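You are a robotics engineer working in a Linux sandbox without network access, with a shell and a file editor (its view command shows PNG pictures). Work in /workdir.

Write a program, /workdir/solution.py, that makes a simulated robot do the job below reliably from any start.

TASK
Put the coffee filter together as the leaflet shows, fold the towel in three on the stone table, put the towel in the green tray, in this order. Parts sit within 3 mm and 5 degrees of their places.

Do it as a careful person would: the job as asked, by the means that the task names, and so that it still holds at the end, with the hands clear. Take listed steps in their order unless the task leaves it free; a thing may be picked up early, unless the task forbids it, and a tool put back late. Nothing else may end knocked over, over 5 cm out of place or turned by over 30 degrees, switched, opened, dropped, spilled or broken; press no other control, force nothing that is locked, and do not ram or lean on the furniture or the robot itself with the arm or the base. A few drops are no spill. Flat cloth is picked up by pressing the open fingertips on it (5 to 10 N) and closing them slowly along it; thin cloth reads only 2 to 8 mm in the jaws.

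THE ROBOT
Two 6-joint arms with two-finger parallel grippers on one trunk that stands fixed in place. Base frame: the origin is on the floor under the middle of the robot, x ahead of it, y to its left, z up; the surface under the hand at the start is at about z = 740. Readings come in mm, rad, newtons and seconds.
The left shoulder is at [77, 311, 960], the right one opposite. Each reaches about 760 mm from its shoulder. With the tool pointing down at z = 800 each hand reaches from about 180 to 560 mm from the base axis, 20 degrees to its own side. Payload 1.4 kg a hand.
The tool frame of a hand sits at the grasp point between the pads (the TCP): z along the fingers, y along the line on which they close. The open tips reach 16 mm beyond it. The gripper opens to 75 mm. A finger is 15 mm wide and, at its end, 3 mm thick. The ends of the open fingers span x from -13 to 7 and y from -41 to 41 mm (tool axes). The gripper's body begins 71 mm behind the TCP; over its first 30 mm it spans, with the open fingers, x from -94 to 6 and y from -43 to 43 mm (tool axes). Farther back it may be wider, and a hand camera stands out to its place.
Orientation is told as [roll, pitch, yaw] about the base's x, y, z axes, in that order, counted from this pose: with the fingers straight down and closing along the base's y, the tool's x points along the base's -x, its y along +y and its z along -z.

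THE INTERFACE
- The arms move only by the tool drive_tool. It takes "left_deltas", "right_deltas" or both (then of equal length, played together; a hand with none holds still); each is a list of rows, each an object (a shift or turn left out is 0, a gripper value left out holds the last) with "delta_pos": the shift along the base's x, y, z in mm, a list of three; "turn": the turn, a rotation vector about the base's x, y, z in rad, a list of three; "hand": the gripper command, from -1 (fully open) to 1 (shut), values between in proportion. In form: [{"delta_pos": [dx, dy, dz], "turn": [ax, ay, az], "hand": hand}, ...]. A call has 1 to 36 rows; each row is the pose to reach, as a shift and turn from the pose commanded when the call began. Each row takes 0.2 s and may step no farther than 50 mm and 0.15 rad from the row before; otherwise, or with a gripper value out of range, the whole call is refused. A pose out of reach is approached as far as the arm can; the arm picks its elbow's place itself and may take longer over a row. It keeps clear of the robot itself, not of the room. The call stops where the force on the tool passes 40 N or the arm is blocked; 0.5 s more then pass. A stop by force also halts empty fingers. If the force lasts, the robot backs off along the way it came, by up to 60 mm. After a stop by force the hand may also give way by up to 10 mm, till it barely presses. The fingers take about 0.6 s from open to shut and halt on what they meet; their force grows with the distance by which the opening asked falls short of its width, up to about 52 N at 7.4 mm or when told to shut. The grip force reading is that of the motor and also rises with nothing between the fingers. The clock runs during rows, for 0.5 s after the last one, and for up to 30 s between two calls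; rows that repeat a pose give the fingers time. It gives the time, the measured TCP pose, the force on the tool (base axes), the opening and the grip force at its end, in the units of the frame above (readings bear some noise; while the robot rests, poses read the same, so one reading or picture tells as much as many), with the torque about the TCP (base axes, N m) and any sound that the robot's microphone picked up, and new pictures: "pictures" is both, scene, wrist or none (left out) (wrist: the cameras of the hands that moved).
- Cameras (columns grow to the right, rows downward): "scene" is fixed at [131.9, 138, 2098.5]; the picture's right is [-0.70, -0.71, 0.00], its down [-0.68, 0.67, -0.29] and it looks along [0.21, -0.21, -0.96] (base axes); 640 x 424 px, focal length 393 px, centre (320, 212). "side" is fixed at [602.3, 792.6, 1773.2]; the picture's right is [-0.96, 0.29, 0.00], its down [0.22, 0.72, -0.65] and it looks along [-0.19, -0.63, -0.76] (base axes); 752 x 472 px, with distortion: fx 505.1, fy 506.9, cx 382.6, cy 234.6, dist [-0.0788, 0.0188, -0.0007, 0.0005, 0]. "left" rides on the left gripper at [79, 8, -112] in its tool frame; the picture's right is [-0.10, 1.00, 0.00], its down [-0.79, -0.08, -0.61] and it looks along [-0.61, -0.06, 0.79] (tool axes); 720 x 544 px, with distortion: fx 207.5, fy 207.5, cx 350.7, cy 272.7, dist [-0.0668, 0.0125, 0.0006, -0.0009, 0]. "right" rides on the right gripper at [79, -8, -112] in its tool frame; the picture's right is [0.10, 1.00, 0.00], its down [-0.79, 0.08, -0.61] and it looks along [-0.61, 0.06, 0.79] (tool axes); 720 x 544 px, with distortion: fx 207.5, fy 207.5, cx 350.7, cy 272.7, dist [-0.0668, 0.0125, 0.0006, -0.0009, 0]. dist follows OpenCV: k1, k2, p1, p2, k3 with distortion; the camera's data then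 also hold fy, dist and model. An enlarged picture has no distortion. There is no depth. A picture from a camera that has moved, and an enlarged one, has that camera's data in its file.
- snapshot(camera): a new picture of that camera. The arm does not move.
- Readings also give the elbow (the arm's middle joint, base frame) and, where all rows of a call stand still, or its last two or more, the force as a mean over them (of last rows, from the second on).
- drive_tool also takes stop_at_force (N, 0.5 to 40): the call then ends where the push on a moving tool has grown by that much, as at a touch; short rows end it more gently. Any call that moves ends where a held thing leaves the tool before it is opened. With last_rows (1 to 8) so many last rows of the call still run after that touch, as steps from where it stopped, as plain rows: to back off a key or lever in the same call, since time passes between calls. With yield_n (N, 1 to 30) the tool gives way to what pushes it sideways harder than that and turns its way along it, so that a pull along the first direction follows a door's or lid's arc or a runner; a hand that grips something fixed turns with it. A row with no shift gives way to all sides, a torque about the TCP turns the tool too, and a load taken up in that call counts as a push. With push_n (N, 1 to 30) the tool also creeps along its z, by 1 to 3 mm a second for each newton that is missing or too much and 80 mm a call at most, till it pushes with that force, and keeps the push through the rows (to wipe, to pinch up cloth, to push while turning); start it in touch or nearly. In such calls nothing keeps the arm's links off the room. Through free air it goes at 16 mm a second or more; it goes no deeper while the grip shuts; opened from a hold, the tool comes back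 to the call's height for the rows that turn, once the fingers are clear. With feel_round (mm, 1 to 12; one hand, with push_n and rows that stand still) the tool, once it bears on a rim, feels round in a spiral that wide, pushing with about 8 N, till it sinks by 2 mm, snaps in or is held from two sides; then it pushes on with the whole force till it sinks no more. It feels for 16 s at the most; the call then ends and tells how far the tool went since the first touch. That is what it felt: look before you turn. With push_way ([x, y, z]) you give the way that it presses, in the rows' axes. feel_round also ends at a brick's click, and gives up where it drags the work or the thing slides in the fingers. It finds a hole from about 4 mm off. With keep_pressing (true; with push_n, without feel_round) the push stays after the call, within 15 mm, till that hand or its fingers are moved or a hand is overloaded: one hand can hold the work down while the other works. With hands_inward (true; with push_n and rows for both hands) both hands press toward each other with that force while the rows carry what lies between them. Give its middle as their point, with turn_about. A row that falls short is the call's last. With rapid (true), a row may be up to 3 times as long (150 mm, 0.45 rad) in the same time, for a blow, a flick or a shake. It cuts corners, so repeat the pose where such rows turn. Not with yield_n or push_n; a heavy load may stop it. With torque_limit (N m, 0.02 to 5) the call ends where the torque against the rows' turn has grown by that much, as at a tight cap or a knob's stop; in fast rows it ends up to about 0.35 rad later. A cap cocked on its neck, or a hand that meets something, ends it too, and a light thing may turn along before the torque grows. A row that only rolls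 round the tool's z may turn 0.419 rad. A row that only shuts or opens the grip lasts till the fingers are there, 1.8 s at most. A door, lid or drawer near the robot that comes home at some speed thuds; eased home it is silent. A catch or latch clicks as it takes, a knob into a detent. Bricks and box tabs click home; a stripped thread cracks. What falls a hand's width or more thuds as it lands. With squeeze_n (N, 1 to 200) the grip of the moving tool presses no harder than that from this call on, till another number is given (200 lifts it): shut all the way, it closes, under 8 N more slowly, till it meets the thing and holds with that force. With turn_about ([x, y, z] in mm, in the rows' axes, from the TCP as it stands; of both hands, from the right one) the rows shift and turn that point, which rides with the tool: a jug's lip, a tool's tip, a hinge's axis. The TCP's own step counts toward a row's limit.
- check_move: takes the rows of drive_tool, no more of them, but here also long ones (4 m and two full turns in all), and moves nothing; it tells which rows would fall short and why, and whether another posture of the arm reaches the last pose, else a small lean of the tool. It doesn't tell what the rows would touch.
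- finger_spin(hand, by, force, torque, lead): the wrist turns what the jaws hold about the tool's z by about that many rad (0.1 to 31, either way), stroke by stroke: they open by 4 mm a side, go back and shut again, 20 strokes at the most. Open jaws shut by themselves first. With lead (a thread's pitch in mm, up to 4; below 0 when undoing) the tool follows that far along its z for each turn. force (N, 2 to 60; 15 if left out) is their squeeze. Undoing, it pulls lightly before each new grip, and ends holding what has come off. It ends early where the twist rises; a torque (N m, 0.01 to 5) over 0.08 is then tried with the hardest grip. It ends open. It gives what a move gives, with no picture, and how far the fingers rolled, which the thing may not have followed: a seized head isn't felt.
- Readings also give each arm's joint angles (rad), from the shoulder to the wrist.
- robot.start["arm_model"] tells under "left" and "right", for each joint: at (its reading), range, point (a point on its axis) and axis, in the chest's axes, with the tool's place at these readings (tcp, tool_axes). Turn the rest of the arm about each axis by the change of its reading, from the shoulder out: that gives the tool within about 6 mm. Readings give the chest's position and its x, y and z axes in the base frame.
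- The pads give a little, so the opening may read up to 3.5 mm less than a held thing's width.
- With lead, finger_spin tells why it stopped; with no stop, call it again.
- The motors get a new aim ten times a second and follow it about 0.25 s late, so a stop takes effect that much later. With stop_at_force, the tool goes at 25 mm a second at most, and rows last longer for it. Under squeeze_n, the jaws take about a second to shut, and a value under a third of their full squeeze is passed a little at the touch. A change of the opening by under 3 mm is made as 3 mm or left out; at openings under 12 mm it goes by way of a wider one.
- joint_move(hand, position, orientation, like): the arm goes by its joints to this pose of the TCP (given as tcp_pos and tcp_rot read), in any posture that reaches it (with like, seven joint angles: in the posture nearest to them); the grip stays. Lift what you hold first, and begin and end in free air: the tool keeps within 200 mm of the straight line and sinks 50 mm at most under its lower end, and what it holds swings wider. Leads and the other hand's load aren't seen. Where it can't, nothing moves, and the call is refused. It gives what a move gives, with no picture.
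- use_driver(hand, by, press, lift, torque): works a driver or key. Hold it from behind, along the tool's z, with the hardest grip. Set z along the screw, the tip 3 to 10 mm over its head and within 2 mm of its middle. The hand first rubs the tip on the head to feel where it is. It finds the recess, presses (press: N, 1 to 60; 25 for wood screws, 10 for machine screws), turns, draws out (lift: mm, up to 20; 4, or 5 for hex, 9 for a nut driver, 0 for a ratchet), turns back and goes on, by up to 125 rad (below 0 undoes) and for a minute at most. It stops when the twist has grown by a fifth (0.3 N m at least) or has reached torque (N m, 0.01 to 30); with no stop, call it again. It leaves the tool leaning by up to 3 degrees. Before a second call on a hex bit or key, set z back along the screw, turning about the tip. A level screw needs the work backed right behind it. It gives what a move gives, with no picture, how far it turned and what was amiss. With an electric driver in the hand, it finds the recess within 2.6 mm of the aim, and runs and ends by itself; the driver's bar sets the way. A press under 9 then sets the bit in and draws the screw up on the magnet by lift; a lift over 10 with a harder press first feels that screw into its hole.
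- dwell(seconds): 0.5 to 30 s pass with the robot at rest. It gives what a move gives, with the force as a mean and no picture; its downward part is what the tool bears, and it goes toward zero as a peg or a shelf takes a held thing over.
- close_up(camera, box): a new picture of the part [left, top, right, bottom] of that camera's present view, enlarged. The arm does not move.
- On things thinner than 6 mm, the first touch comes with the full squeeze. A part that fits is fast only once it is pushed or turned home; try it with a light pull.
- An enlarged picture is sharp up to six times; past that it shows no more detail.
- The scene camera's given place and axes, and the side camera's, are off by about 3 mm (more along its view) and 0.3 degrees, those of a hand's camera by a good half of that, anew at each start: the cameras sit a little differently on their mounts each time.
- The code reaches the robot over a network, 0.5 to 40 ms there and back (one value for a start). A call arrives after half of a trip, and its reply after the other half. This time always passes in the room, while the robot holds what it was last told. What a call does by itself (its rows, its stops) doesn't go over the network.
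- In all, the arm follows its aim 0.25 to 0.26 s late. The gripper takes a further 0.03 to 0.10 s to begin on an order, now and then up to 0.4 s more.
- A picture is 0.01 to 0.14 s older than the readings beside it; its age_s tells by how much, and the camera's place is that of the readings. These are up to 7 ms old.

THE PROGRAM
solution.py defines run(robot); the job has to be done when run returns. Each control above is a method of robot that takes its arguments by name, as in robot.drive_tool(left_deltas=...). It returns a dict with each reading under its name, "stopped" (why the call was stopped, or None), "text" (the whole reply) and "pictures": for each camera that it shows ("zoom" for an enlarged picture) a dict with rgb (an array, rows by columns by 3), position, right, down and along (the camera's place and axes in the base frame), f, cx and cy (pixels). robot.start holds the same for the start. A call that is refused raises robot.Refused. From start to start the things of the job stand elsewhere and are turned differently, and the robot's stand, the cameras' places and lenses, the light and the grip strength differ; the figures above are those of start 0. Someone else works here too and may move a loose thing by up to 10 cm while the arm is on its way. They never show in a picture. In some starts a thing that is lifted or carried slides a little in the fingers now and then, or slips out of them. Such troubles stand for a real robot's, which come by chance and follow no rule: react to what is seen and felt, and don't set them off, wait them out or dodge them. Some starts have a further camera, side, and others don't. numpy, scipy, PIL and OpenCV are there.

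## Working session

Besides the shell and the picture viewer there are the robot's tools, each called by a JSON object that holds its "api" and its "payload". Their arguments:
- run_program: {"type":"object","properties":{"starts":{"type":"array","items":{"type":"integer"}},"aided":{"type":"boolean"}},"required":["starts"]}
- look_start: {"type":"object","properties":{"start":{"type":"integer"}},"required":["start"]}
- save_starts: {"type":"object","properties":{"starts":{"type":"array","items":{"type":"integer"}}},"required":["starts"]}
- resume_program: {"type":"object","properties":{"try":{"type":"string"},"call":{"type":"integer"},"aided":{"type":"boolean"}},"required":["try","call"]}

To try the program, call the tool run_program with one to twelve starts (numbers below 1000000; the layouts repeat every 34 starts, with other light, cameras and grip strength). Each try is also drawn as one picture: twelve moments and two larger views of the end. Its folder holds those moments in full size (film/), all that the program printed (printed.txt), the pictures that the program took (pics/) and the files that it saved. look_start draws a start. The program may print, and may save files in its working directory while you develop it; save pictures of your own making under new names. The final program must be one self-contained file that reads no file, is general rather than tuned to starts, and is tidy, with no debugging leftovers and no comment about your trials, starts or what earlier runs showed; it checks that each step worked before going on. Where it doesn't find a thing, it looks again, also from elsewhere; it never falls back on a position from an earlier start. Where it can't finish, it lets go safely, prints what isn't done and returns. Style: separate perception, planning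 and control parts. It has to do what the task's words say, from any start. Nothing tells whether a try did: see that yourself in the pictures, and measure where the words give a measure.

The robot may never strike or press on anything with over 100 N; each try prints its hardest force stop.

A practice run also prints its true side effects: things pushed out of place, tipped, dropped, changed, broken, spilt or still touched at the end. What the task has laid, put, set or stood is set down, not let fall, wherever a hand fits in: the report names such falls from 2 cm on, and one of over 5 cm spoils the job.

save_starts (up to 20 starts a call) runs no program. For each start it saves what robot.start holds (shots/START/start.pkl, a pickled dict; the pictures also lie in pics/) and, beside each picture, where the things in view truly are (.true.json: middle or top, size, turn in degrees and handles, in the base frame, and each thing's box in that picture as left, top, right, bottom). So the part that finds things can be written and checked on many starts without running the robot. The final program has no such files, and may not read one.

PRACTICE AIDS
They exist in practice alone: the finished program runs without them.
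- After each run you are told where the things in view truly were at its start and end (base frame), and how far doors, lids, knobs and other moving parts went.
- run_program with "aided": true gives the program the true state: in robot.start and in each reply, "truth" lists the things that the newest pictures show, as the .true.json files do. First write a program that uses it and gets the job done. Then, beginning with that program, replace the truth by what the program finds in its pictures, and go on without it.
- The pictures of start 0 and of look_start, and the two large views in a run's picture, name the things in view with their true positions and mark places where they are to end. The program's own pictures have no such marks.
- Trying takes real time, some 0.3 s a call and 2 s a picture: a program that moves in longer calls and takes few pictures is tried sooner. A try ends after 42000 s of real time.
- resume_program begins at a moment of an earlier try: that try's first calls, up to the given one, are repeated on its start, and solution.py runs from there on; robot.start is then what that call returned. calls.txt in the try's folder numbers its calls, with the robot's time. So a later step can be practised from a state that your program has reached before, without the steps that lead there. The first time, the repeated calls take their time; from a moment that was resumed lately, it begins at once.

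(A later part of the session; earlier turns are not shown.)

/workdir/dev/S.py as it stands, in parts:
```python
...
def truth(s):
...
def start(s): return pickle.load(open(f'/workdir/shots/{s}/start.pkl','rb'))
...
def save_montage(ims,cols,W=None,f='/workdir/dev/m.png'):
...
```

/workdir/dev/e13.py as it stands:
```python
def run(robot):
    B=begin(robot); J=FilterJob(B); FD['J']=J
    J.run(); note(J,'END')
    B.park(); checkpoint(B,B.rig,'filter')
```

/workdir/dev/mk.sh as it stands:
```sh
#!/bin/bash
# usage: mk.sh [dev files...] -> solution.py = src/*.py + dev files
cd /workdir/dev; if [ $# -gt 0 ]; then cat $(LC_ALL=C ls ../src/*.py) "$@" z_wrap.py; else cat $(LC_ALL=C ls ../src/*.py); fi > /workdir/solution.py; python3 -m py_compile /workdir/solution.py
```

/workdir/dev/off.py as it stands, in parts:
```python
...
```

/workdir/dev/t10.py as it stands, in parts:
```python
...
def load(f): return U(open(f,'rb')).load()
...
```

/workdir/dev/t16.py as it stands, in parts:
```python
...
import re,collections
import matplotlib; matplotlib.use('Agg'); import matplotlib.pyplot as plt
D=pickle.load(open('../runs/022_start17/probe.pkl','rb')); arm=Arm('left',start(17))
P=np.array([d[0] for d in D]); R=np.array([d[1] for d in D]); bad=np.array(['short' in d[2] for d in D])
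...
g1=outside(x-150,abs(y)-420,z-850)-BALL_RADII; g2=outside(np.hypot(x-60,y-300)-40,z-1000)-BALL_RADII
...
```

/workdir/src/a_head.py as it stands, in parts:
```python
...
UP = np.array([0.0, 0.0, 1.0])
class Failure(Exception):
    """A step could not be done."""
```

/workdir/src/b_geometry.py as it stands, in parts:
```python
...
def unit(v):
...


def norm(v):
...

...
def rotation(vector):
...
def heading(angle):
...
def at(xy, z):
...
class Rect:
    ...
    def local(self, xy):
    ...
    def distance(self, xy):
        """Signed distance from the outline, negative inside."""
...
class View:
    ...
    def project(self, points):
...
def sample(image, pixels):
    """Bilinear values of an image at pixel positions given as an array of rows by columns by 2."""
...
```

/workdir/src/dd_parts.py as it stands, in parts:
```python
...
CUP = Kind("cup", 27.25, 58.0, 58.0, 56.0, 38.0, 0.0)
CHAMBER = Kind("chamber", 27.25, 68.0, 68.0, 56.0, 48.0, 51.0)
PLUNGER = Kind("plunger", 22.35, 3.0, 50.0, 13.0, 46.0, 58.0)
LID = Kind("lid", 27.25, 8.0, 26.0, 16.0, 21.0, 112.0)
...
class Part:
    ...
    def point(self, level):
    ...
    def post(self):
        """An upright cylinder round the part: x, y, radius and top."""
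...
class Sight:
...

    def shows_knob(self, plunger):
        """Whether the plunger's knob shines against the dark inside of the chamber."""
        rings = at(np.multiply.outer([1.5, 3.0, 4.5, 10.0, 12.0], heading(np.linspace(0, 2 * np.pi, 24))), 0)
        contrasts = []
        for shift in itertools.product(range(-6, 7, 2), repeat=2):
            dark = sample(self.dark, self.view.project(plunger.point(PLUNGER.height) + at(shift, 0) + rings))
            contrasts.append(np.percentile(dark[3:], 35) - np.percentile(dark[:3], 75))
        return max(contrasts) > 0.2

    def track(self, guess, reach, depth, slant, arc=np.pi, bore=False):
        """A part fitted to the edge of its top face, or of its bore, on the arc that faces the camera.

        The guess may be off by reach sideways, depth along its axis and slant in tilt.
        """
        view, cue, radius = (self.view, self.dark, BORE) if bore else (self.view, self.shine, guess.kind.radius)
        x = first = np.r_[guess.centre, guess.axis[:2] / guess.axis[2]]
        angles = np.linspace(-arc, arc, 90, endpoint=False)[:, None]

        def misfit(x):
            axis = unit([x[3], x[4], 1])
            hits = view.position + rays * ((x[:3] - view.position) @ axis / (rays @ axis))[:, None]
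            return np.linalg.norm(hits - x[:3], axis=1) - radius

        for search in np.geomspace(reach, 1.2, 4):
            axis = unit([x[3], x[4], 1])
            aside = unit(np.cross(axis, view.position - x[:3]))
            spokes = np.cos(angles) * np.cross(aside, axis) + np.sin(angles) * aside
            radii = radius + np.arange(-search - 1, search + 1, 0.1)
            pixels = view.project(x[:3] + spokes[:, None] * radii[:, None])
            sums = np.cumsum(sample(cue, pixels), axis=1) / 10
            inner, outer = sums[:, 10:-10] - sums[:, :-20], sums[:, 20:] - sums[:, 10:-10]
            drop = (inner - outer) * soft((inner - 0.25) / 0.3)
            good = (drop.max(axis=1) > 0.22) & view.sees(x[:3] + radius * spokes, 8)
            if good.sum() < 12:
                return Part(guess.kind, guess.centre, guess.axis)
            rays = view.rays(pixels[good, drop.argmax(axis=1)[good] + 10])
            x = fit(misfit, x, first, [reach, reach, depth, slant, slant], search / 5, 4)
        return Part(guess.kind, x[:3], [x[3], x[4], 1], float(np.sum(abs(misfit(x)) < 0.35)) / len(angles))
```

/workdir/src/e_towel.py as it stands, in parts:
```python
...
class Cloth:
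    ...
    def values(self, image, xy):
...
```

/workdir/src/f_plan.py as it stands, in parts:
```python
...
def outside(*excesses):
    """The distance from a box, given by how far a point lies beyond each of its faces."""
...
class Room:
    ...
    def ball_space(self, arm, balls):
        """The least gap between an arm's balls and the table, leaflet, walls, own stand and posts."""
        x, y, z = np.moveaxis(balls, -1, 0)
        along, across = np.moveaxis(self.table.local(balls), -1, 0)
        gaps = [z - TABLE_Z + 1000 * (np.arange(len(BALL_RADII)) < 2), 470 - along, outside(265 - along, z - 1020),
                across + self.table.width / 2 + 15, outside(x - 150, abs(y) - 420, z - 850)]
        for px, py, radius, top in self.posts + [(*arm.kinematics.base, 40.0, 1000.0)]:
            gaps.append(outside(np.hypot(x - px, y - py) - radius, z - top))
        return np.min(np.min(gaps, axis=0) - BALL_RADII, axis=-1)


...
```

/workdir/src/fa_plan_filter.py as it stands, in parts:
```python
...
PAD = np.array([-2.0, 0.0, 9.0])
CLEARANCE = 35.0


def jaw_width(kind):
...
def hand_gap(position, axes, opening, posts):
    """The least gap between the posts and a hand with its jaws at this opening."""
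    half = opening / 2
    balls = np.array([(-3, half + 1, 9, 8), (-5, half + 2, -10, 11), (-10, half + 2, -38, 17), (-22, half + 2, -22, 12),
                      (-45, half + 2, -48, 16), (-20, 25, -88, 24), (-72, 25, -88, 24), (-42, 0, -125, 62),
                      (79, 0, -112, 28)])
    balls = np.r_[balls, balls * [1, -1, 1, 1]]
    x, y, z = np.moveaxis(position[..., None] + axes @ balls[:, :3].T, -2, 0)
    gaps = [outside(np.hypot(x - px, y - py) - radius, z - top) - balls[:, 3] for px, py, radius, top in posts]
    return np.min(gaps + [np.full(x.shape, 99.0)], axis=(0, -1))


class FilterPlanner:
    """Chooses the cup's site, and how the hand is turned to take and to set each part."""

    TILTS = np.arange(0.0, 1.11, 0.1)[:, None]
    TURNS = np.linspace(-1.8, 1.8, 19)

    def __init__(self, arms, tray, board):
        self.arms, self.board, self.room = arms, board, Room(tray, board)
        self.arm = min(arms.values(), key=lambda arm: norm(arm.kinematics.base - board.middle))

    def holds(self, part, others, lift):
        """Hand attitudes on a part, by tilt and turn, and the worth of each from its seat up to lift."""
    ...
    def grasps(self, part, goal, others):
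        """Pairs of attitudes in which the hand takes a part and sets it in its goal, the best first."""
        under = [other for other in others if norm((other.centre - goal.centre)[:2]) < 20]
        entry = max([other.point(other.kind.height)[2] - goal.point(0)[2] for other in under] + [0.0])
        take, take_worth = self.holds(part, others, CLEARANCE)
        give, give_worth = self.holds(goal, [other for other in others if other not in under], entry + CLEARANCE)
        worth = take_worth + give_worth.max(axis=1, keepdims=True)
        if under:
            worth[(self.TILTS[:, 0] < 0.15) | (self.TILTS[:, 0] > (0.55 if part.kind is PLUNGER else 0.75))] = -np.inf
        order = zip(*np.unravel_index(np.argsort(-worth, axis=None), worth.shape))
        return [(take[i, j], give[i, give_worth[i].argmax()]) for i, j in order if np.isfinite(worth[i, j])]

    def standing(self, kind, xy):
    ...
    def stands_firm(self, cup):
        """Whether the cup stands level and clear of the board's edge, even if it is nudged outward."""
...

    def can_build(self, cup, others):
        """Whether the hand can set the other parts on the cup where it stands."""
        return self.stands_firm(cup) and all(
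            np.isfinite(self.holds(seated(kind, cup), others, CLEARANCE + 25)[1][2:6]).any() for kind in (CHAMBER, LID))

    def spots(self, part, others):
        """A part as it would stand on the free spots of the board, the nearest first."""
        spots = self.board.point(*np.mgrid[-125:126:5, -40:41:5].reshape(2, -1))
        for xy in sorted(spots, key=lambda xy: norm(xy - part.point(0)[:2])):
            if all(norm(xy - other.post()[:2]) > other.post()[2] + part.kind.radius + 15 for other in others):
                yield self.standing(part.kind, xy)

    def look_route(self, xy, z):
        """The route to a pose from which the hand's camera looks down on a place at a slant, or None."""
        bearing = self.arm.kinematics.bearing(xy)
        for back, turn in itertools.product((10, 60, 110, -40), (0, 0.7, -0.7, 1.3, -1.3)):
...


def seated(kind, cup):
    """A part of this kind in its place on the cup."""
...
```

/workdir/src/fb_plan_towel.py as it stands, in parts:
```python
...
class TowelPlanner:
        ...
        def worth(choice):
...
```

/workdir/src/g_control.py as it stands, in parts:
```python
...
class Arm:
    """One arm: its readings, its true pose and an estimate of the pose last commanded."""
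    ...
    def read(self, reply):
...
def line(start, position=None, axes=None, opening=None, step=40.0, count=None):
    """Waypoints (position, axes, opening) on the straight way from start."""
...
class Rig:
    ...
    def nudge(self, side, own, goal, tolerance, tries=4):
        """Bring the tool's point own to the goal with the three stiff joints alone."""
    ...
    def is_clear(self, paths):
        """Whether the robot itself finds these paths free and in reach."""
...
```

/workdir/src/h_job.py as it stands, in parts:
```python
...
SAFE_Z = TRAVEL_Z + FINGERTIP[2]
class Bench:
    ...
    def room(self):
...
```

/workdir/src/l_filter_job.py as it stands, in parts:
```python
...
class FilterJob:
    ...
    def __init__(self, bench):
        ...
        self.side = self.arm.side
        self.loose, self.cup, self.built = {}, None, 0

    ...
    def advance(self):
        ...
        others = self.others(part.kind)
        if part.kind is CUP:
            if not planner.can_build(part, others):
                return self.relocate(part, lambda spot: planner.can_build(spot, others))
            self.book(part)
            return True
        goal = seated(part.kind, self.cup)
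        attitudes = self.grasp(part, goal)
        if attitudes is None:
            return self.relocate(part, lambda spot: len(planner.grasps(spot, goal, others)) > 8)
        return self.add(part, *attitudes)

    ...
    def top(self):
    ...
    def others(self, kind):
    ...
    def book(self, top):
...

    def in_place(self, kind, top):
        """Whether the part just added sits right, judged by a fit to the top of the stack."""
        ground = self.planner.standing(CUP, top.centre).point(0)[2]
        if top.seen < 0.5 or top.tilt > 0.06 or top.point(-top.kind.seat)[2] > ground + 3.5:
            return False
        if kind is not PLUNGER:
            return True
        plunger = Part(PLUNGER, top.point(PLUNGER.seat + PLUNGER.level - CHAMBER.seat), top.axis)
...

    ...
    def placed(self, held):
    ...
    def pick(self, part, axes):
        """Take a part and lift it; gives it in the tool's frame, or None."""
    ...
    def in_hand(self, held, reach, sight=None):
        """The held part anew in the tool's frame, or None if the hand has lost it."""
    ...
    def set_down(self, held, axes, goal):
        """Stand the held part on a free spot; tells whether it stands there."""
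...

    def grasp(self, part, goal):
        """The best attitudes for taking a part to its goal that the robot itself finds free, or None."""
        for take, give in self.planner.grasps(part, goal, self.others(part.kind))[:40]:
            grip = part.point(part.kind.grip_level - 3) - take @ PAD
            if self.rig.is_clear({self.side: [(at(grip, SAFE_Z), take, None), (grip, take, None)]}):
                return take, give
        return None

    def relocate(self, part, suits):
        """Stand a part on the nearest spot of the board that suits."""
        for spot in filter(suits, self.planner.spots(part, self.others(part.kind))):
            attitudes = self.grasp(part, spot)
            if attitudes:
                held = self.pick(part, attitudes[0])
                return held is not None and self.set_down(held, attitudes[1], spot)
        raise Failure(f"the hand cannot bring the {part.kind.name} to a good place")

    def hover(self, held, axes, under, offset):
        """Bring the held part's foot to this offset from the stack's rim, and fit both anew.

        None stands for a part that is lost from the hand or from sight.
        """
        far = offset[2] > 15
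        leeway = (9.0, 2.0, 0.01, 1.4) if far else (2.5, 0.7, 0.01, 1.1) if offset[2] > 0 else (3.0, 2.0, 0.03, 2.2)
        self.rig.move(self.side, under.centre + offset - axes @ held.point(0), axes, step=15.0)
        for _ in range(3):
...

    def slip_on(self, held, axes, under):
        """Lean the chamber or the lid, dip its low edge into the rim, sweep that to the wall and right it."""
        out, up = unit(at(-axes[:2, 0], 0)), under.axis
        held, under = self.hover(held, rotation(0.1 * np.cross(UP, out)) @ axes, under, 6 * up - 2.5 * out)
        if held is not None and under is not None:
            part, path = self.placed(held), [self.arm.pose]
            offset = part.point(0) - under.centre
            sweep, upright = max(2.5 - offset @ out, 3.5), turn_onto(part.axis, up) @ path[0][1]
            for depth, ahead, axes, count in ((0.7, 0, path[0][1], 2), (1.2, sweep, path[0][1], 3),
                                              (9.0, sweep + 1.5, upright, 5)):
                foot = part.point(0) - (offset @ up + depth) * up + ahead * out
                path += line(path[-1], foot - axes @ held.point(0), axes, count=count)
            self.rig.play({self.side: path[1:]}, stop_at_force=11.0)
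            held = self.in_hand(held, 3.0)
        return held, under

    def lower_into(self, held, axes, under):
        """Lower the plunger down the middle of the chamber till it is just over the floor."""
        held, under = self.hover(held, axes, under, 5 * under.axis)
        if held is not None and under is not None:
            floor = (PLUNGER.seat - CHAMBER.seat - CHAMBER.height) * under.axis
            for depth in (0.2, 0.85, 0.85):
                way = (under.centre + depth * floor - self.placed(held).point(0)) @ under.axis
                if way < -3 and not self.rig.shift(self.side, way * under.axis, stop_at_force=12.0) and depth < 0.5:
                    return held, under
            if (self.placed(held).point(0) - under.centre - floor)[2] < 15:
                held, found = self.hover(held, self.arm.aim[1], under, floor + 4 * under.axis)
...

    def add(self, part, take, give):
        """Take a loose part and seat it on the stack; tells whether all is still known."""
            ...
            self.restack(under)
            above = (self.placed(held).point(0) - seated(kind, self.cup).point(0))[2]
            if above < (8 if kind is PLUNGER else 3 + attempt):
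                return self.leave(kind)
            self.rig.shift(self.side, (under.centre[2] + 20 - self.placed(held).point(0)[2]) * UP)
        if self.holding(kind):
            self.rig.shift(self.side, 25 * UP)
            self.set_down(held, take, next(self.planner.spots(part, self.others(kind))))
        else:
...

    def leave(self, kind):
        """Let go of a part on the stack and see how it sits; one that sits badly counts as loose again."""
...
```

View /workdir/dev/m.png

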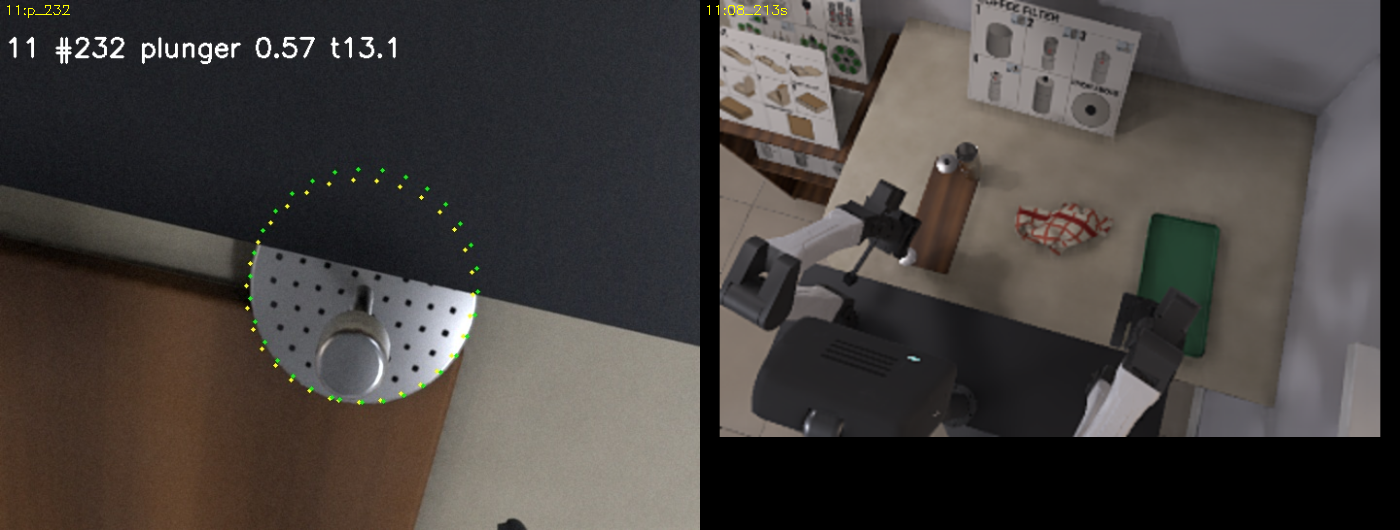

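```bash
cd /workdir/dev; cat >> S.py <<'E'
def scatter(x,y,c,title='',W=480):
    im=np.full((W,W,3),255,np.uint8); x,y=np.asarray(x,float),np.asarray(y,float)
    if not len(x): return im
    lo=np.array([x.min(),y.min()]); hi=np.array([x.max(),y.max()])+1e-6; P=lambda a,b:(int(35+(a-lo[0])/(hi[0]-lo[0])*(W-45)),int(W-25-(b-lo[1])/(hi[1]-lo[1])*(W-50)))
    for k in (0,1):
        st=10**np.floor(np.log10(hi[k]-lo[k])); st=st/5 if (hi[k]-lo[k])/st<2 else st/2 if (hi[k]-lo[k])/st<5 else st
        for t in np.arange(np.ceil(lo[k]/st)*st,hi[k],st):
            a,b=(P(t,lo[1]),P(t,hi[1])) if k==0 else (P(lo[0],t),P(hi[0],t)); cv2.line(im,a,b,(220,220,220)); cv2.putText(im,'%g'%round(t,4),(a[0]-12,W-8) if k==0 else (0,a[1]+4),0,.4,(0,0,0))
    for a,b,k in zip(x,y,np.broadcast_to(c,x.shape)): cv2.circle(im,P(a,b),2,[(0,0,255),(255,0,0),(0,160,0),(0,0,0)][int(k)],-1)
    cv2.putText(im,title,(40,15),0,.5,(0,0,0)); return im
E
python3 - <<'E'
import re
s=open('t16.py').read()
s=s.replace("import matplotlib; matplotlib.use('Agg'); import matplotlib.pyplot as plt\n","")
s=s[:s.index('fig,ax')]+'''ims=[scatter(g1.min(1),g2.min(1),bad,'platform gap / post gap')]
m=(g2.min(1)>40)
for i,k in enumerate((3,2,1,0)):
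    mm=m&(g1.argmin(1)==k); ims.append(scatter(x[mm,k],z[mm,k],bad[mm],'ball %d x z'%k))
m=g1.min(1)>30; ims.append(scatter(np.hypot(x-60,y-300)[m,3],z[m,3],bad[m],'cam r z'))
save_montage(ims,3)
'''
open('t16.py','w').write(s)
E
python3 t16.py
```

```text
[('every row is in reach', 1645), ("left hand would fall short: row N (row N: the arm would meet the robot's body; short by N mm and N rad; n", 684), ("left hand would fall short: row N (row N: the arm would meet the robot's body; short by N mm and N rad; ", 82), ("left hand would fall short: row N (row N: the arm would meet the robot's body; short by N mm and N rad; no", 71), ("left hand would fall short: row N (row N: the arm would meet the robot's body; short by N mm and N rad; a", 17), ("left hand would fall short: row N (row N: the arm would meet the robot's body; short by N mm and N rad", 1)]
```

View /workdir/dev/m.png

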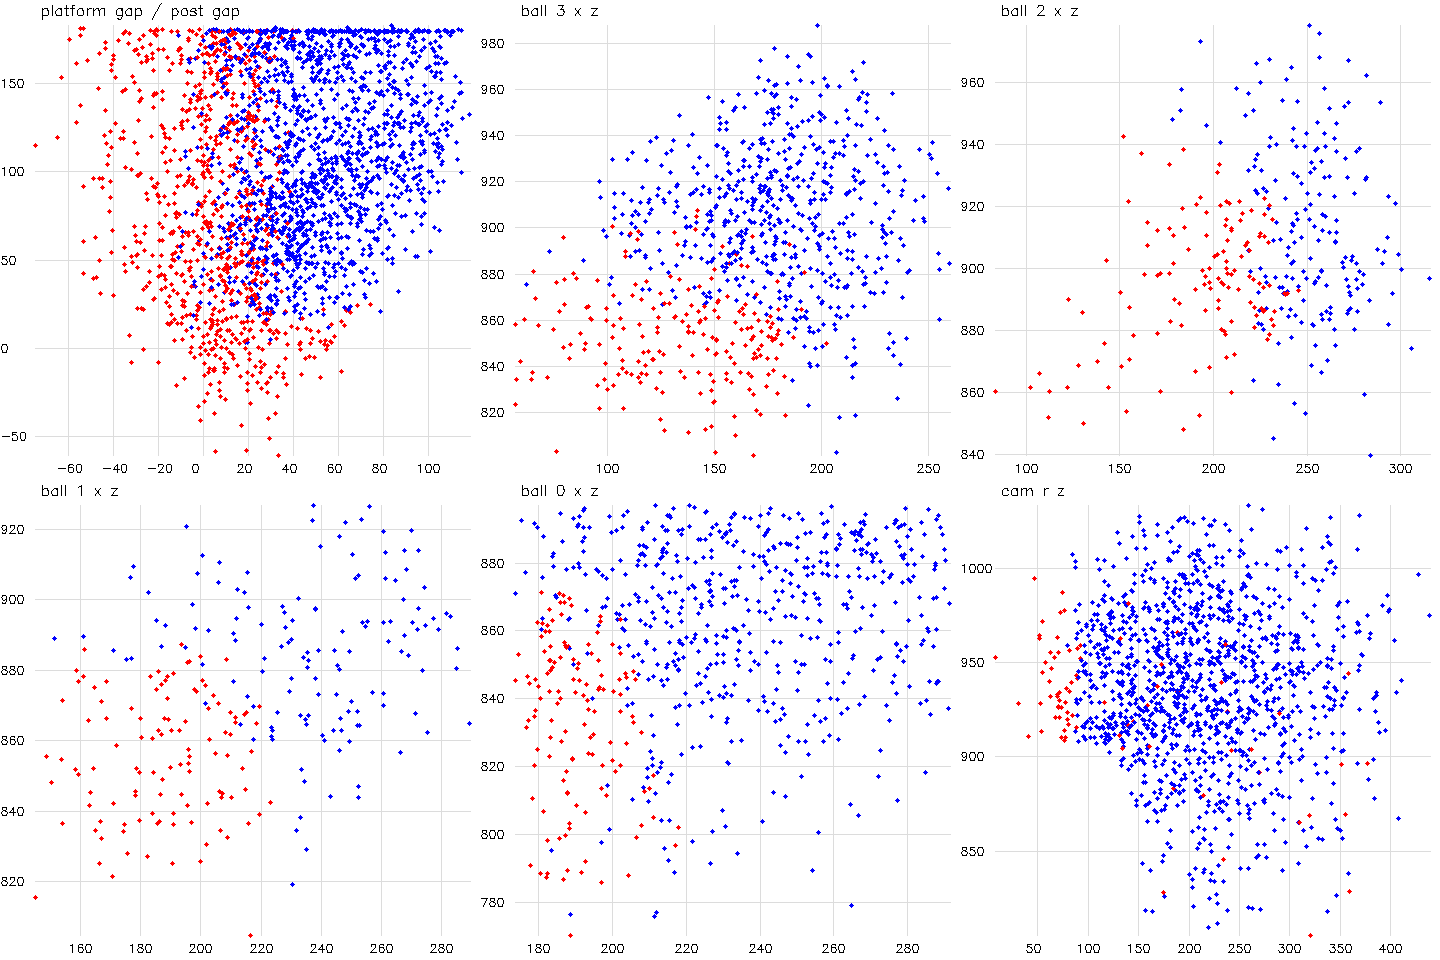

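```bash
cd /workdir/dev; cat > t17.py <<'E'
from S import *
from scipy.optimize import minimize
D=pickle.load(open('../runs/022_start17/probe.pkl','rb')); arm=Arm('left',start(17))
P=np.array([d[0] for d in D]); R=np.array([d[1] for d in D]); bad=np.array(['short' in d[2] for d in D])
cam=P+R@np.array([79,0,-112.]); ok=np.hypot(cam[:,0]-60,cam[:,1]-300)>100; P,R,bad=P[ok],R[ok],bad[ok]
half=37.5
b0=np.array([(-3, half + 1, 9, 8), (-5, half + 2, -10, 11), (-10, half + 2, -38, 17), (-22, half + 2, -22, 12),(-45, half + 2, -48, 16), (-20, 25, -88, 24), (-72, 25, -88, 24), (-42, 0, -125, 62),(79, 0, -112, 28)],float)
def gaps(b,X,Z):
    b=np.r_[b,b*[1,-1,1,1]]; x,y,z=np.moveaxis(P[...,None]+R@b[:,:3].T,-2,0); return (outside(x-X,z-Z)-b[:,3])
for X in (150,157,163,170):
  for Z in (835,842,850,858):
    g=gaps(b0,X,Z).min(1); ts=np.arange(-20,40); e=[((g<t)!=bad).sum() for t in ts]; print(X,Z,ts[np.argmin(e)],min(e),end=' | ')
  print()
g=gaps(b0,163,850); k=g.argmin(1)%9
for i in range(9):
    m=k==i
    if m.sum()>5: print(i,m.sum(),'bad max',np.sort(g.min(1)[m&bad])[-4:],'good min',np.sort(g.min(1)[m&~bad])[:4])
E
python3 t17.py
```

```text
150 835 20 124 | 150 842 16 141 | 150 850 15 172 | 150 858 10 205 | 
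157 835 14 129 | 157 842 12 131 | 157 850 9 143 | 157 858 5 180 | 
163 835 9 121 | 163 842 5 137 | 163 850 4 135 | 163 858 1 153 | 
170 835 4 126 | 170 842 2 131 | 170 850 2 139 | 170 858 -4 142 | 
0 590 bad max [ 5.87  8.96  8.97 24.68] good min [-4.74 -0.    1.35  1.71]
1 255 bad max [3.02 3.1  5.15 6.84] good min [-0.4   1.6   5.05  5.55]
2 322 bad max [ 8.92 10.25 11.03 12.62] good min [6.99 8.23 9.5  9.92]
3 104 bad max [4.74 7.75 8.23 9.98] good min [3.95 5.58 6.05 7.52]
4 172 bad max [14.52 14.79 19.36 20.58] good min [11.95 12.93 13.89 14.54]
6 44 bad max [17.13 17.92 19.72 25.27] good min [14.43 15.52 20.   22.53]
7 36 bad max [-6.01 -0.35 11.2  11.71] good min [-2.73  3.58  9.48 11.49]
8 710 bad max [-0.02  2.3   3.28  3.88] good min [-11.49 -11.19 -11.1  -10.61]
```

```bash
cd /workdir/dev; cat t9.py; python3 -c "
from S import *
print(truth(17)['filter plunger'])"
```

```text
from off import *
N={'plain filter cup':CUP,'pierced filter chamber':CHAMBER,'filter plunger':PLUNGER,'filter lid':LID}
for s in range(34):
    T,rig,B,sc=setup(s); t0=time.time()
    if B.slabs['tray'] is None: B.slabs['tray']=np.array([400,-400,0.])
    P=FilterPlanner(rig.arms,B.slab('tray'),B.slab('board')); parts={}
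    for n,k in N.items():
        c=np.array(T[n]['centre']); l=P.board.local(c); ex=abs(l)-[150,65]; d=P.board.along*np.sign(l[0]) if ex[0]>ex[1] else P.board.across*np.sign(l[1])
        t=np.radians(T[n]['tilt']); ax=at(d*np.sin(t),np.cos(t)); parts[k]=Part(k,c+ax*(k.level-k.height/2),ax)
    cup=parts.pop(CUP); out=[]; O=list(parts.values())
    tl=lambda a,p:'%.1f'%np.arccos(-a[:,2]@p.axis)
    if not P.can_build(cup,O):
        g=next((g for g in P.spots(cup,O) if P.can_build(g,O) and P.grasps(cup,g,O)),None)
        if g is None: print(s,'NO SITE',np.isfinite(P.holds(cup,O,35)[1]).sum()); continue
        out.append('cup moves %d tilt %s'%(norm(g.point(29)-cup.point(29)),tl(P.grasps(cup,g,O)[0][0],cup))); cup=g
    st=[cup]
    for k in (CHAMBER,PLUNGER,LID):
        p=parts.pop(k); G=P.grasps(p,seated(k,cup),list(parts.values())+st[-1:]); a=G[0] if G else None
        out.append(k.name+' '+('NONE' if a is None else tl(a[0],p)+' y%.1f n%d'%(wrap(yaw_of(a[0])-P.arm.kinematics.bearing(p.centre)),len(G)))+('' if P.look_route(p.centre,870) else ' NOLOOK'))
        if k is not PLUNGER: st.append(seated(k,cup))
    print(s,P.arm.side,out,'%.1fs'%(time.time()-t0))
{'name': 'filter plunger', 'centre': [216.0, 98.0, 771.0], 'size': [46.0, 46.0, 50.0], 'yaw': 155.0, 'tilt': 19, 'foot_top_z': [738.0, 804.0], 'box': [105, 148, 155, 180]}
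```

```bash
cd /workdir/src; python3 - <<'E'
def sub(f,a,b,n=1):
    s=open(f).read(); assert s.count(a)>=1,(f,a); open(f,'w').write(s.replace(a,b))
def between(f,a,b,new):
    s=open(f).read(); i=s.index(a); j=s.index(b,i); open(f,'w').write(s[:i]+new+s[j:])
between('dd_parts.py','    def shows_knob','    def track','''    def shows_knob(self, plunger):
        """Whether the round edge of the plunger's knob shows against the smooth inside of the chamber."""
        spokes = at(heading(np.arange(24) * np.pi / 12), 0)[:, None] * np.arange(4.0, 7.6, 0.5)[:, None]
        rings = (plunger.point(PLUNGER.height) + at(shift, 0) + spokes
                 for shift in itertools.product(range(-5, 6), repeat=2))
        return any(np.percentile(np.ptp(sample(self.dark, self.view.project(ring)), axis=1), 15) > 0.1 for ring in rings)

''')
sub('f_plan.py','(*arm.kinematics.base, 40.0, 1000.0)','(*arm.kinematics.base, 62.0, 1000.0)')
sub('fa_plan_filter.py','''CLEARANCE = 35.0
''','''CLEARANCE = 35.0
PLATFORM_X, PLATFORM_Z = 175.0, 858.0
''')
sub('fa_plan_filter.py','"""The least gap between the posts and a hand with its jaws at this opening."""','"""The least gap from a hand with its jaws at this opening to the posts and to the robot\'s platform."""')
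sub('fa_plan_filter.py','return np.min(gaps + [np.full(x.shape, 99.0)], axis=(0, -1))','return np.min(gaps + [outside(x - PLATFORM_X, z - PLATFORM_Z) - balls[:, 3]], axis=(0, -1))')
sub('fa_plan_filter.py','TILTS = np.arange(0.0, 1.11, 0.1)[:, None]','TILTS = np.arange(-0.6, 1.11, 0.1)[:, None]')
sub('fa_plan_filter.py','''        if under:
            worth[(self.TILTS[:, 0] < 0.15) | (self.TILTS[:, 0] > (0.55 if part.kind is PLUNGER else 0.75))] = -np.inf
''','''        if under:
            worth[(self.TILTS[:, 0] < 0.15) | (self.TILTS[:, 0] > (0.75 if part.kind is CHAMBER else 0.55))] = -np.inf
''')
between('fa_plan_filter.py','    def can_build','    def spots','''    def can_build(self, cup, others):
        """Whether the hand can set the other parts on the cup where it stands."""
        tilts = abs(self.TILTS[:, 0] - 0.35) < 0.2
        return self.stands_firm(cup) and all(
            np.isfinite(self.holds(seated(kind, cup), others, CLEARANCE + 25)[1][tilts]).any() for kind in (CHAMBER, LID))

    def drawback(self, cup):
        """How far a site is from the arm's steadiest reach, and how much it is in the towel's way."""
        xy = cup.point(0)[:2]
        lane_side = np.sign(self.board.local(self.room.tray.middle)[1])
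        return max(abs(norm(xy - self.arm.kinematics.base) - 360) - 50, 0) + max(lane_side * self.board.local(xy)[1], 0)

''')
between('fa_plan_filter.py','    def spots','    def look_route','''    def spots(self, part, others):
        """A part as it would stand on the free spots of the board, the nearest or, for the cup, the best first."""
        spots = [self.standing(part.kind, xy) for xy in self.board.point(*np.mgrid[-125:126:8, -40:41:8].reshape(2, -1))
                 if all(norm(xy - other.post()[:2]) > other.post()[2] + part.kind.radius + 15 for other in others)]
        return sorted(spots, key=lambda spot: norm((spot.point(0) - part.point(0))[:2])
                      + (8 * self.drawback(spot) - 2 * min(-self.board.distance(spot.centre), 35) if part.kind is CUP else 0))

''')
f='l_filter_job.py'
sub(f,'self.loose, self.cup, self.built = {}, None, 0','self.loose, self.cup, self.built, self.sited = {}, None, 0, False')
between(f,'        if part.kind is CUP:\n            if not planner','        goal = seated','''        if part.kind is CUP:
            fit_to_build = planner.can_build(part, others)
            limit = np.inf if not fit_to_build else -1 if self.sited else planner.drawback(part) - 25
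            move = self.relocation(part, lambda spot: planner.drawback(spot) < limit and planner.can_build(spot, others))
            if move or not fit_to_build:
                self.sited = True
                return self.relocate(part, move)
            self.book(part)
            return True
''')
sub(f,'''            return self.relocate(part, lambda spot: len(planner.grasps(spot, goal, others)) > 8)''','''            return self.relocate(part, self.relocation(part, lambda spot: len(planner.grasps(spot, goal, others)) > 8))''')
between(f,'    def in_place','        if kind is not PLUNGER:','''    def in_place(self, kind, top):
        """Whether the part just added sits right, judged by a fit to the top of the stack."""
        ground = max(self.planner.standing(CUP, top.centre).point(0)[2], self.cup.point(0)[2])
        slant = min(top.tilt, norm(top.axis - self.cup.axis))
        if top.seen < 0.5 or slant > 0.06 or top.point(-top.kind.seat)[2] > ground + 5:
            return False
''')
between(f,'    def grasp(','    def hover','''    def grasp(self, part, goal):
        """The best attitudes for taking a part to its goal that the robot itself finds free, or None."""
        for take, give in self.planner.grasps(part, goal, self.others(part.kind))[:30]:
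            grip = part.point(part.kind.grip_level - 3) - take @ PAD
            if self.rig.is_clear({self.side: [(at(grip, SAFE_Z), take, None), (grip, take, None)]}):
                return take, give
        return None

    def relocation(self, part, suits):
        """The first spot that suits a part, with the attitudes that take it there, or None."""
        spots = filter(suits, self.planner.spots(part, self.others(part.kind)))
        for spot in itertools.islice(spots, 0, 40, 4):
            attitudes = self.grasp(part, spot)
            if attitudes:
                return spot, *attitudes
        return None

    def relocate(self, part, move):
        if move is None:
            raise Failure(f"the hand cannot bring the {part.kind.name} to a good place")
        spot, take, give = move
        held = self.pick(part, take)
        return held is not None and self.set_down(held, give, spot)

''')
between(f,'    def slip_on','    def add(','''    def slip_on(self, held, axes, under):
        """Lean the chamber or the lid, dip its low edge into the rim, sweep that to the wall and lower it."""
        out, up = unit(at(-axes[:2, 0], 0)), under.axis
        held, under = self.hover(held, rotation(0.09 * np.cross(UP, out)) @ axes, under, 6 * up - 4.5 * out)
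        if held is not None and under is not None:
            for depth, ahead, tries in ((0.3, -4.5, 2), (1.0, 2.5, 4), (5.5, 2.5, 2)):
                self.rig.nudge(self.side, held.point(0), under.centre - depth * up + ahead * out, 1.3, tries)
            held = self.in_hand(held, 3.0)
        return held, under

    def lower_into(self, held, axes, under):
        """Lower the plunger down the middle of the chamber till it is just over the floor."""
        held, under = self.hover(held, axes, under, 5 * under.axis)
        if held is not None and under is not None:
            floor = (PLUNGER.seat - CHAMBER.seat - CHAMBER.height) * under.axis
            self.rig.nudge(self.side, held.point(0), under.centre - 7 * under.axis, 1.5, 2)
            for depth in (0.5, 0.85, 0.85):
                way = under.centre + depth * floor - self.placed(held).point(0)
                if way[2] < -3:
                    self.rig.shift(self.side, way, stop_at_force=12.0)
            if (self.placed(held).point(0) - under.centre - floor)[2] < 15:
                held, found = self.hover(held, self.arm.aim[1], under, floor + 4 * under.axis)
                under = found or under
        return held, under

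''')
between(f,'            above = (self.placed','            self.rig.shift(self.side, (under','''            error = self.placed(held).point(0) - seated(kind, self.cup).point(0)
            ahead = error[:2] @ unit(-give[:2, 0])
            if error[2] < 8 if kind is PLUNGER else error[2] < 4.5 + attempt / 2 and ahead > -1:
                return self.leave(kind)
''')
sub(f,'next(self.planner.spots(part, self.others(kind))))','self.planner.spots(part, self.others(kind))[0])')
E
cd ../dev; python3 - <<'E'
s=open('t9.py').read()
a=s.index('    if not P.can_build(cup,O):'); b=s.index('    st=[cup]')
s=s[:a]+'''    ok=P.can_build(cup,O); lim=P.drawback(cup)-25 if ok else np.inf
    g=next((g for g in itertools.islice((g for g in P.spots(cup,O) if P.drawback(g)<lim and P.can_build(g,O)),0,40,4) if P.grasps(cup,g,O)),None)
    if g is None and not ok: print(s,'NO SITE',np.isfinite(P.holds(cup,O,35)[1]).sum()); continue
    if g: out.append('cup moves %d tilt %s'%(norm(g.point(29)-cup.point(29)),tl(P.grasps(cup,g,O)[0][0],cup))); cup=g
    out.append('d%d r%d'%(P.drawback(cup),norm(cup.centre[:2]-P.arm.kinematics.base)))
'''+s[b:]
s=s.replace("('NONE' if a is None else","('NONE h%d'%np.isfinite(P.holds(p,list(parts.values())+st[-1:],35)[1]).sum() if a is None else").replace("print(s,P.arm.side,out,","print(s,P.arm.side[0],*out,")
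open('t9.py','w').write(s)
E
python3 t9.py
```

```text
0 l cup moves 42 tilt 0.3 d5 r415 chamber 0.3 y-0.0 n107 plunger 0.3 y-0.8 n38 lid 0.5 y0.6 n21 0.1s
1 l d4 r414 chamber 0.3 y0.0 n88 plunger 0.3 y-0.8 n38 lid 0.3 y-0.0 n65 0.1s
2 l cup moves 102 tilt 0.5 d0 r406 chamber 0.3 y0.0 n108 plunger 0.3 y-1.0 n49 lid 0.2 y-0.6 n17 0.1s
3 l cup moves 60 tilt 0.3 d0 r410 chamber 0.3 y-0.4 n57 plunger 0.3 y0.8 n50 lid 0.3 y-0.2 n42 0.1s
4 l cup moves 184 tilt 0.3 d0 r334 chamber 0.3 y0.0 n89 plunger 0.3 y0.6 n60 lid 0.2 y-0.6 n12 0.1s
5 l cup moves 68 tilt 0.3 d0 r405 chamber 0.3 y-0.0 n107 plunger 0.3 y0.0 n72 lid 0.4 y-0.0 n9 0.1s
6 l cup moves 107 tilt 0.3 d0 r372 chamber 0.3 y0.0 n90 plunger 0.3 y0.0 n69 lid 0.3 y0.0 n74 0.1s
7 l cup moves 115 tilt 0.3 d0 r374 chamber 0.3 y-0.0 n106 plunger 0.3 y0.4 n56 lid 0.2 y-0.2 n8 0.1s
8 l cup moves 125 tilt 0.6 d0 r408 chamber 0.3 y0.0 n93 plunger 0.3 y0.0 n74 lid 0.3 y-0.0 n59 0.1s
9 l cup moves 90 tilt 0.3 d0 r407 chamber 0.3 y0.0 n105 plunger 0.3 y-1.0 n26 lid 0.3 y0.8 n41 0.1s
10 l cup moves 35 tilt 0.3 d13 r423 chamber 0.3 y-0.4 n75 plunger 0.3 y-0.0 n46 lid 0.5 y0.6 n20 0.1s
11 l cup moves 97 tilt 0.3 d0 r403 chamber 0.3 y0.0 n108 plunger NONE h45 lid 0.2 y-0.2 n19 0.1s
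12 l cup moves 53 tilt 0.3 d0 r404 chamber 0.3 y0.0 n106 plunger 0.3 y1.0 n36 lid 0.3 y0.0 n56 0.1s
13 l cup moves 144 tilt 0.5 d0 r409 chamber 0.3 y-0.4 n92 plunger 0.3 y0.4 n55 lid 0.3 y-0.4 n62 0.1s
14 r cup moves 29 tilt 0.3 d0 r396 chamber 0.3 y0.0 n84 plunger 0.3 y0.8 n58 lid 0.3 y0.0 n63 0.1s
15 l cup moves 91 tilt 0.3 d63 r473 chamber 0.3 y0.0 n108 plunger 0.3 y0.8 n36 lid 0.5 y0.4 n19 0.1s
16 l cup moves 133 tilt 0.8 d0 r408 chamber 0.7 y0.0 n5 plunger 0.3 y-0.8 n48 lid 0.3 y-0.0 n67 0.1s
17 l cup moves 70 tilt 0.4 d13 r423 chamber 0.3 y0.0 n106 plunger NONE h39 lid 0.5 y0.8 n20 0.1s
18 l cup moves 54 tilt 0.3 d0 r407 chamber 0.3 y-0.0 n107 plunger 0.3 y0.8 n49 lid 0.3 y0.0 n74 0.1s
19 l cup moves 179 tilt 0.3 d0 r349 chamber 0.3 y0.0 n85 plunger 0.3 y1.0 n44 lid 0.3 y0.0 n57 0.1s
20 l d0 r405 chamber 0.3 y0.0 n100 plunger 0.3 y-0.4 n60 lid 0.3 y0.0 n68 0.1s
21 l cup moves 38 tilt 0.3 d0 r409 chamber 0.3 y0.0 n108 plunger 0.3 y0.0 n57 lid 0.3 y-1.4 n22 0.1s
22 l cup moves 111 tilt 0.3 d0 r404 chamber 0.3 y0.6 n88 plunger 0.3 y0.4 n53 lid 0.3 y-0.6 n37 0.1s
23 l cup moves 83 tilt 0.4 d35 r445 chamber 0.3 y0.0 n101 plunger 0.3 y1.0 n47 lid 0.5 y-0.2 n22 0.1s
24 l cup moves 59 tilt 0.3 d0 r410 chamber 0.3 y-0.8 n64 plunger 0.3 y-0.0 n70 lid 0.5 y0.4 n21 0.1s
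25 l cup moves 60 tilt 0.3 d0 r407 chamber 0.3 y0.8 n46 plunger 0.3 y0.0 n70 lid 0.3 y0.0 n56 0.1s
26 l cup moves 104 tilt 0.3 d0 r337 chamber 0.3 y-0.0 n76 plunger 0.3 y1.4 n23 lid 0.2 y0.8 n11 0.1s
27 l cup moves 173 tilt 0.3 d0 r338 chamber 0.3 y-0.0 n106 plunger 0.3 y0.0 n70 lid 0.2 y-0.2 n12 0.1s
28 l cup moves 111 tilt 0.3 d0 r385 chamber 0.3 y0.0 n78 plunger 0.3 y0.6 n52 lid 0.2 y0.0 n15 0.1s
29 l cup moves 85 tilt 0.3 d13 r296 chamber NONE h29 plunger 0.3 y-0.8 n50 lid 0.2 y0.8 n12 0.1s
30 l cup moves 238 tilt 0.3 d25 r284 chamber 0.3 y-0.2 n85 plunger 0.3 y-0.0 n70 lid 0.3 y0.2 n60 0.1s
31 l cup moves 124 tilt 0.3 d0 r406 chamber 0.3 y0.0 n109 plunger 0.3 y0.6 n46 lid 0.3 y-0.2 n53 0.1s
32 NO SITE 2
33 l cup moves 34 tilt 0.3 d21 r431 chamber 0.3 y0.0 n93 plunger 0.3 y1.0 n48 lid 0.5 y0.0 n22 0.1s
```

```bash
cd /workdir/dev; sed -i 's/^    J.run(); note(J,.END.)/    J.run(); note(J,"END")/' e13.py; ./mk.sh harness.py cl0.py fl.py e13.py
```

```text
(no output)
```

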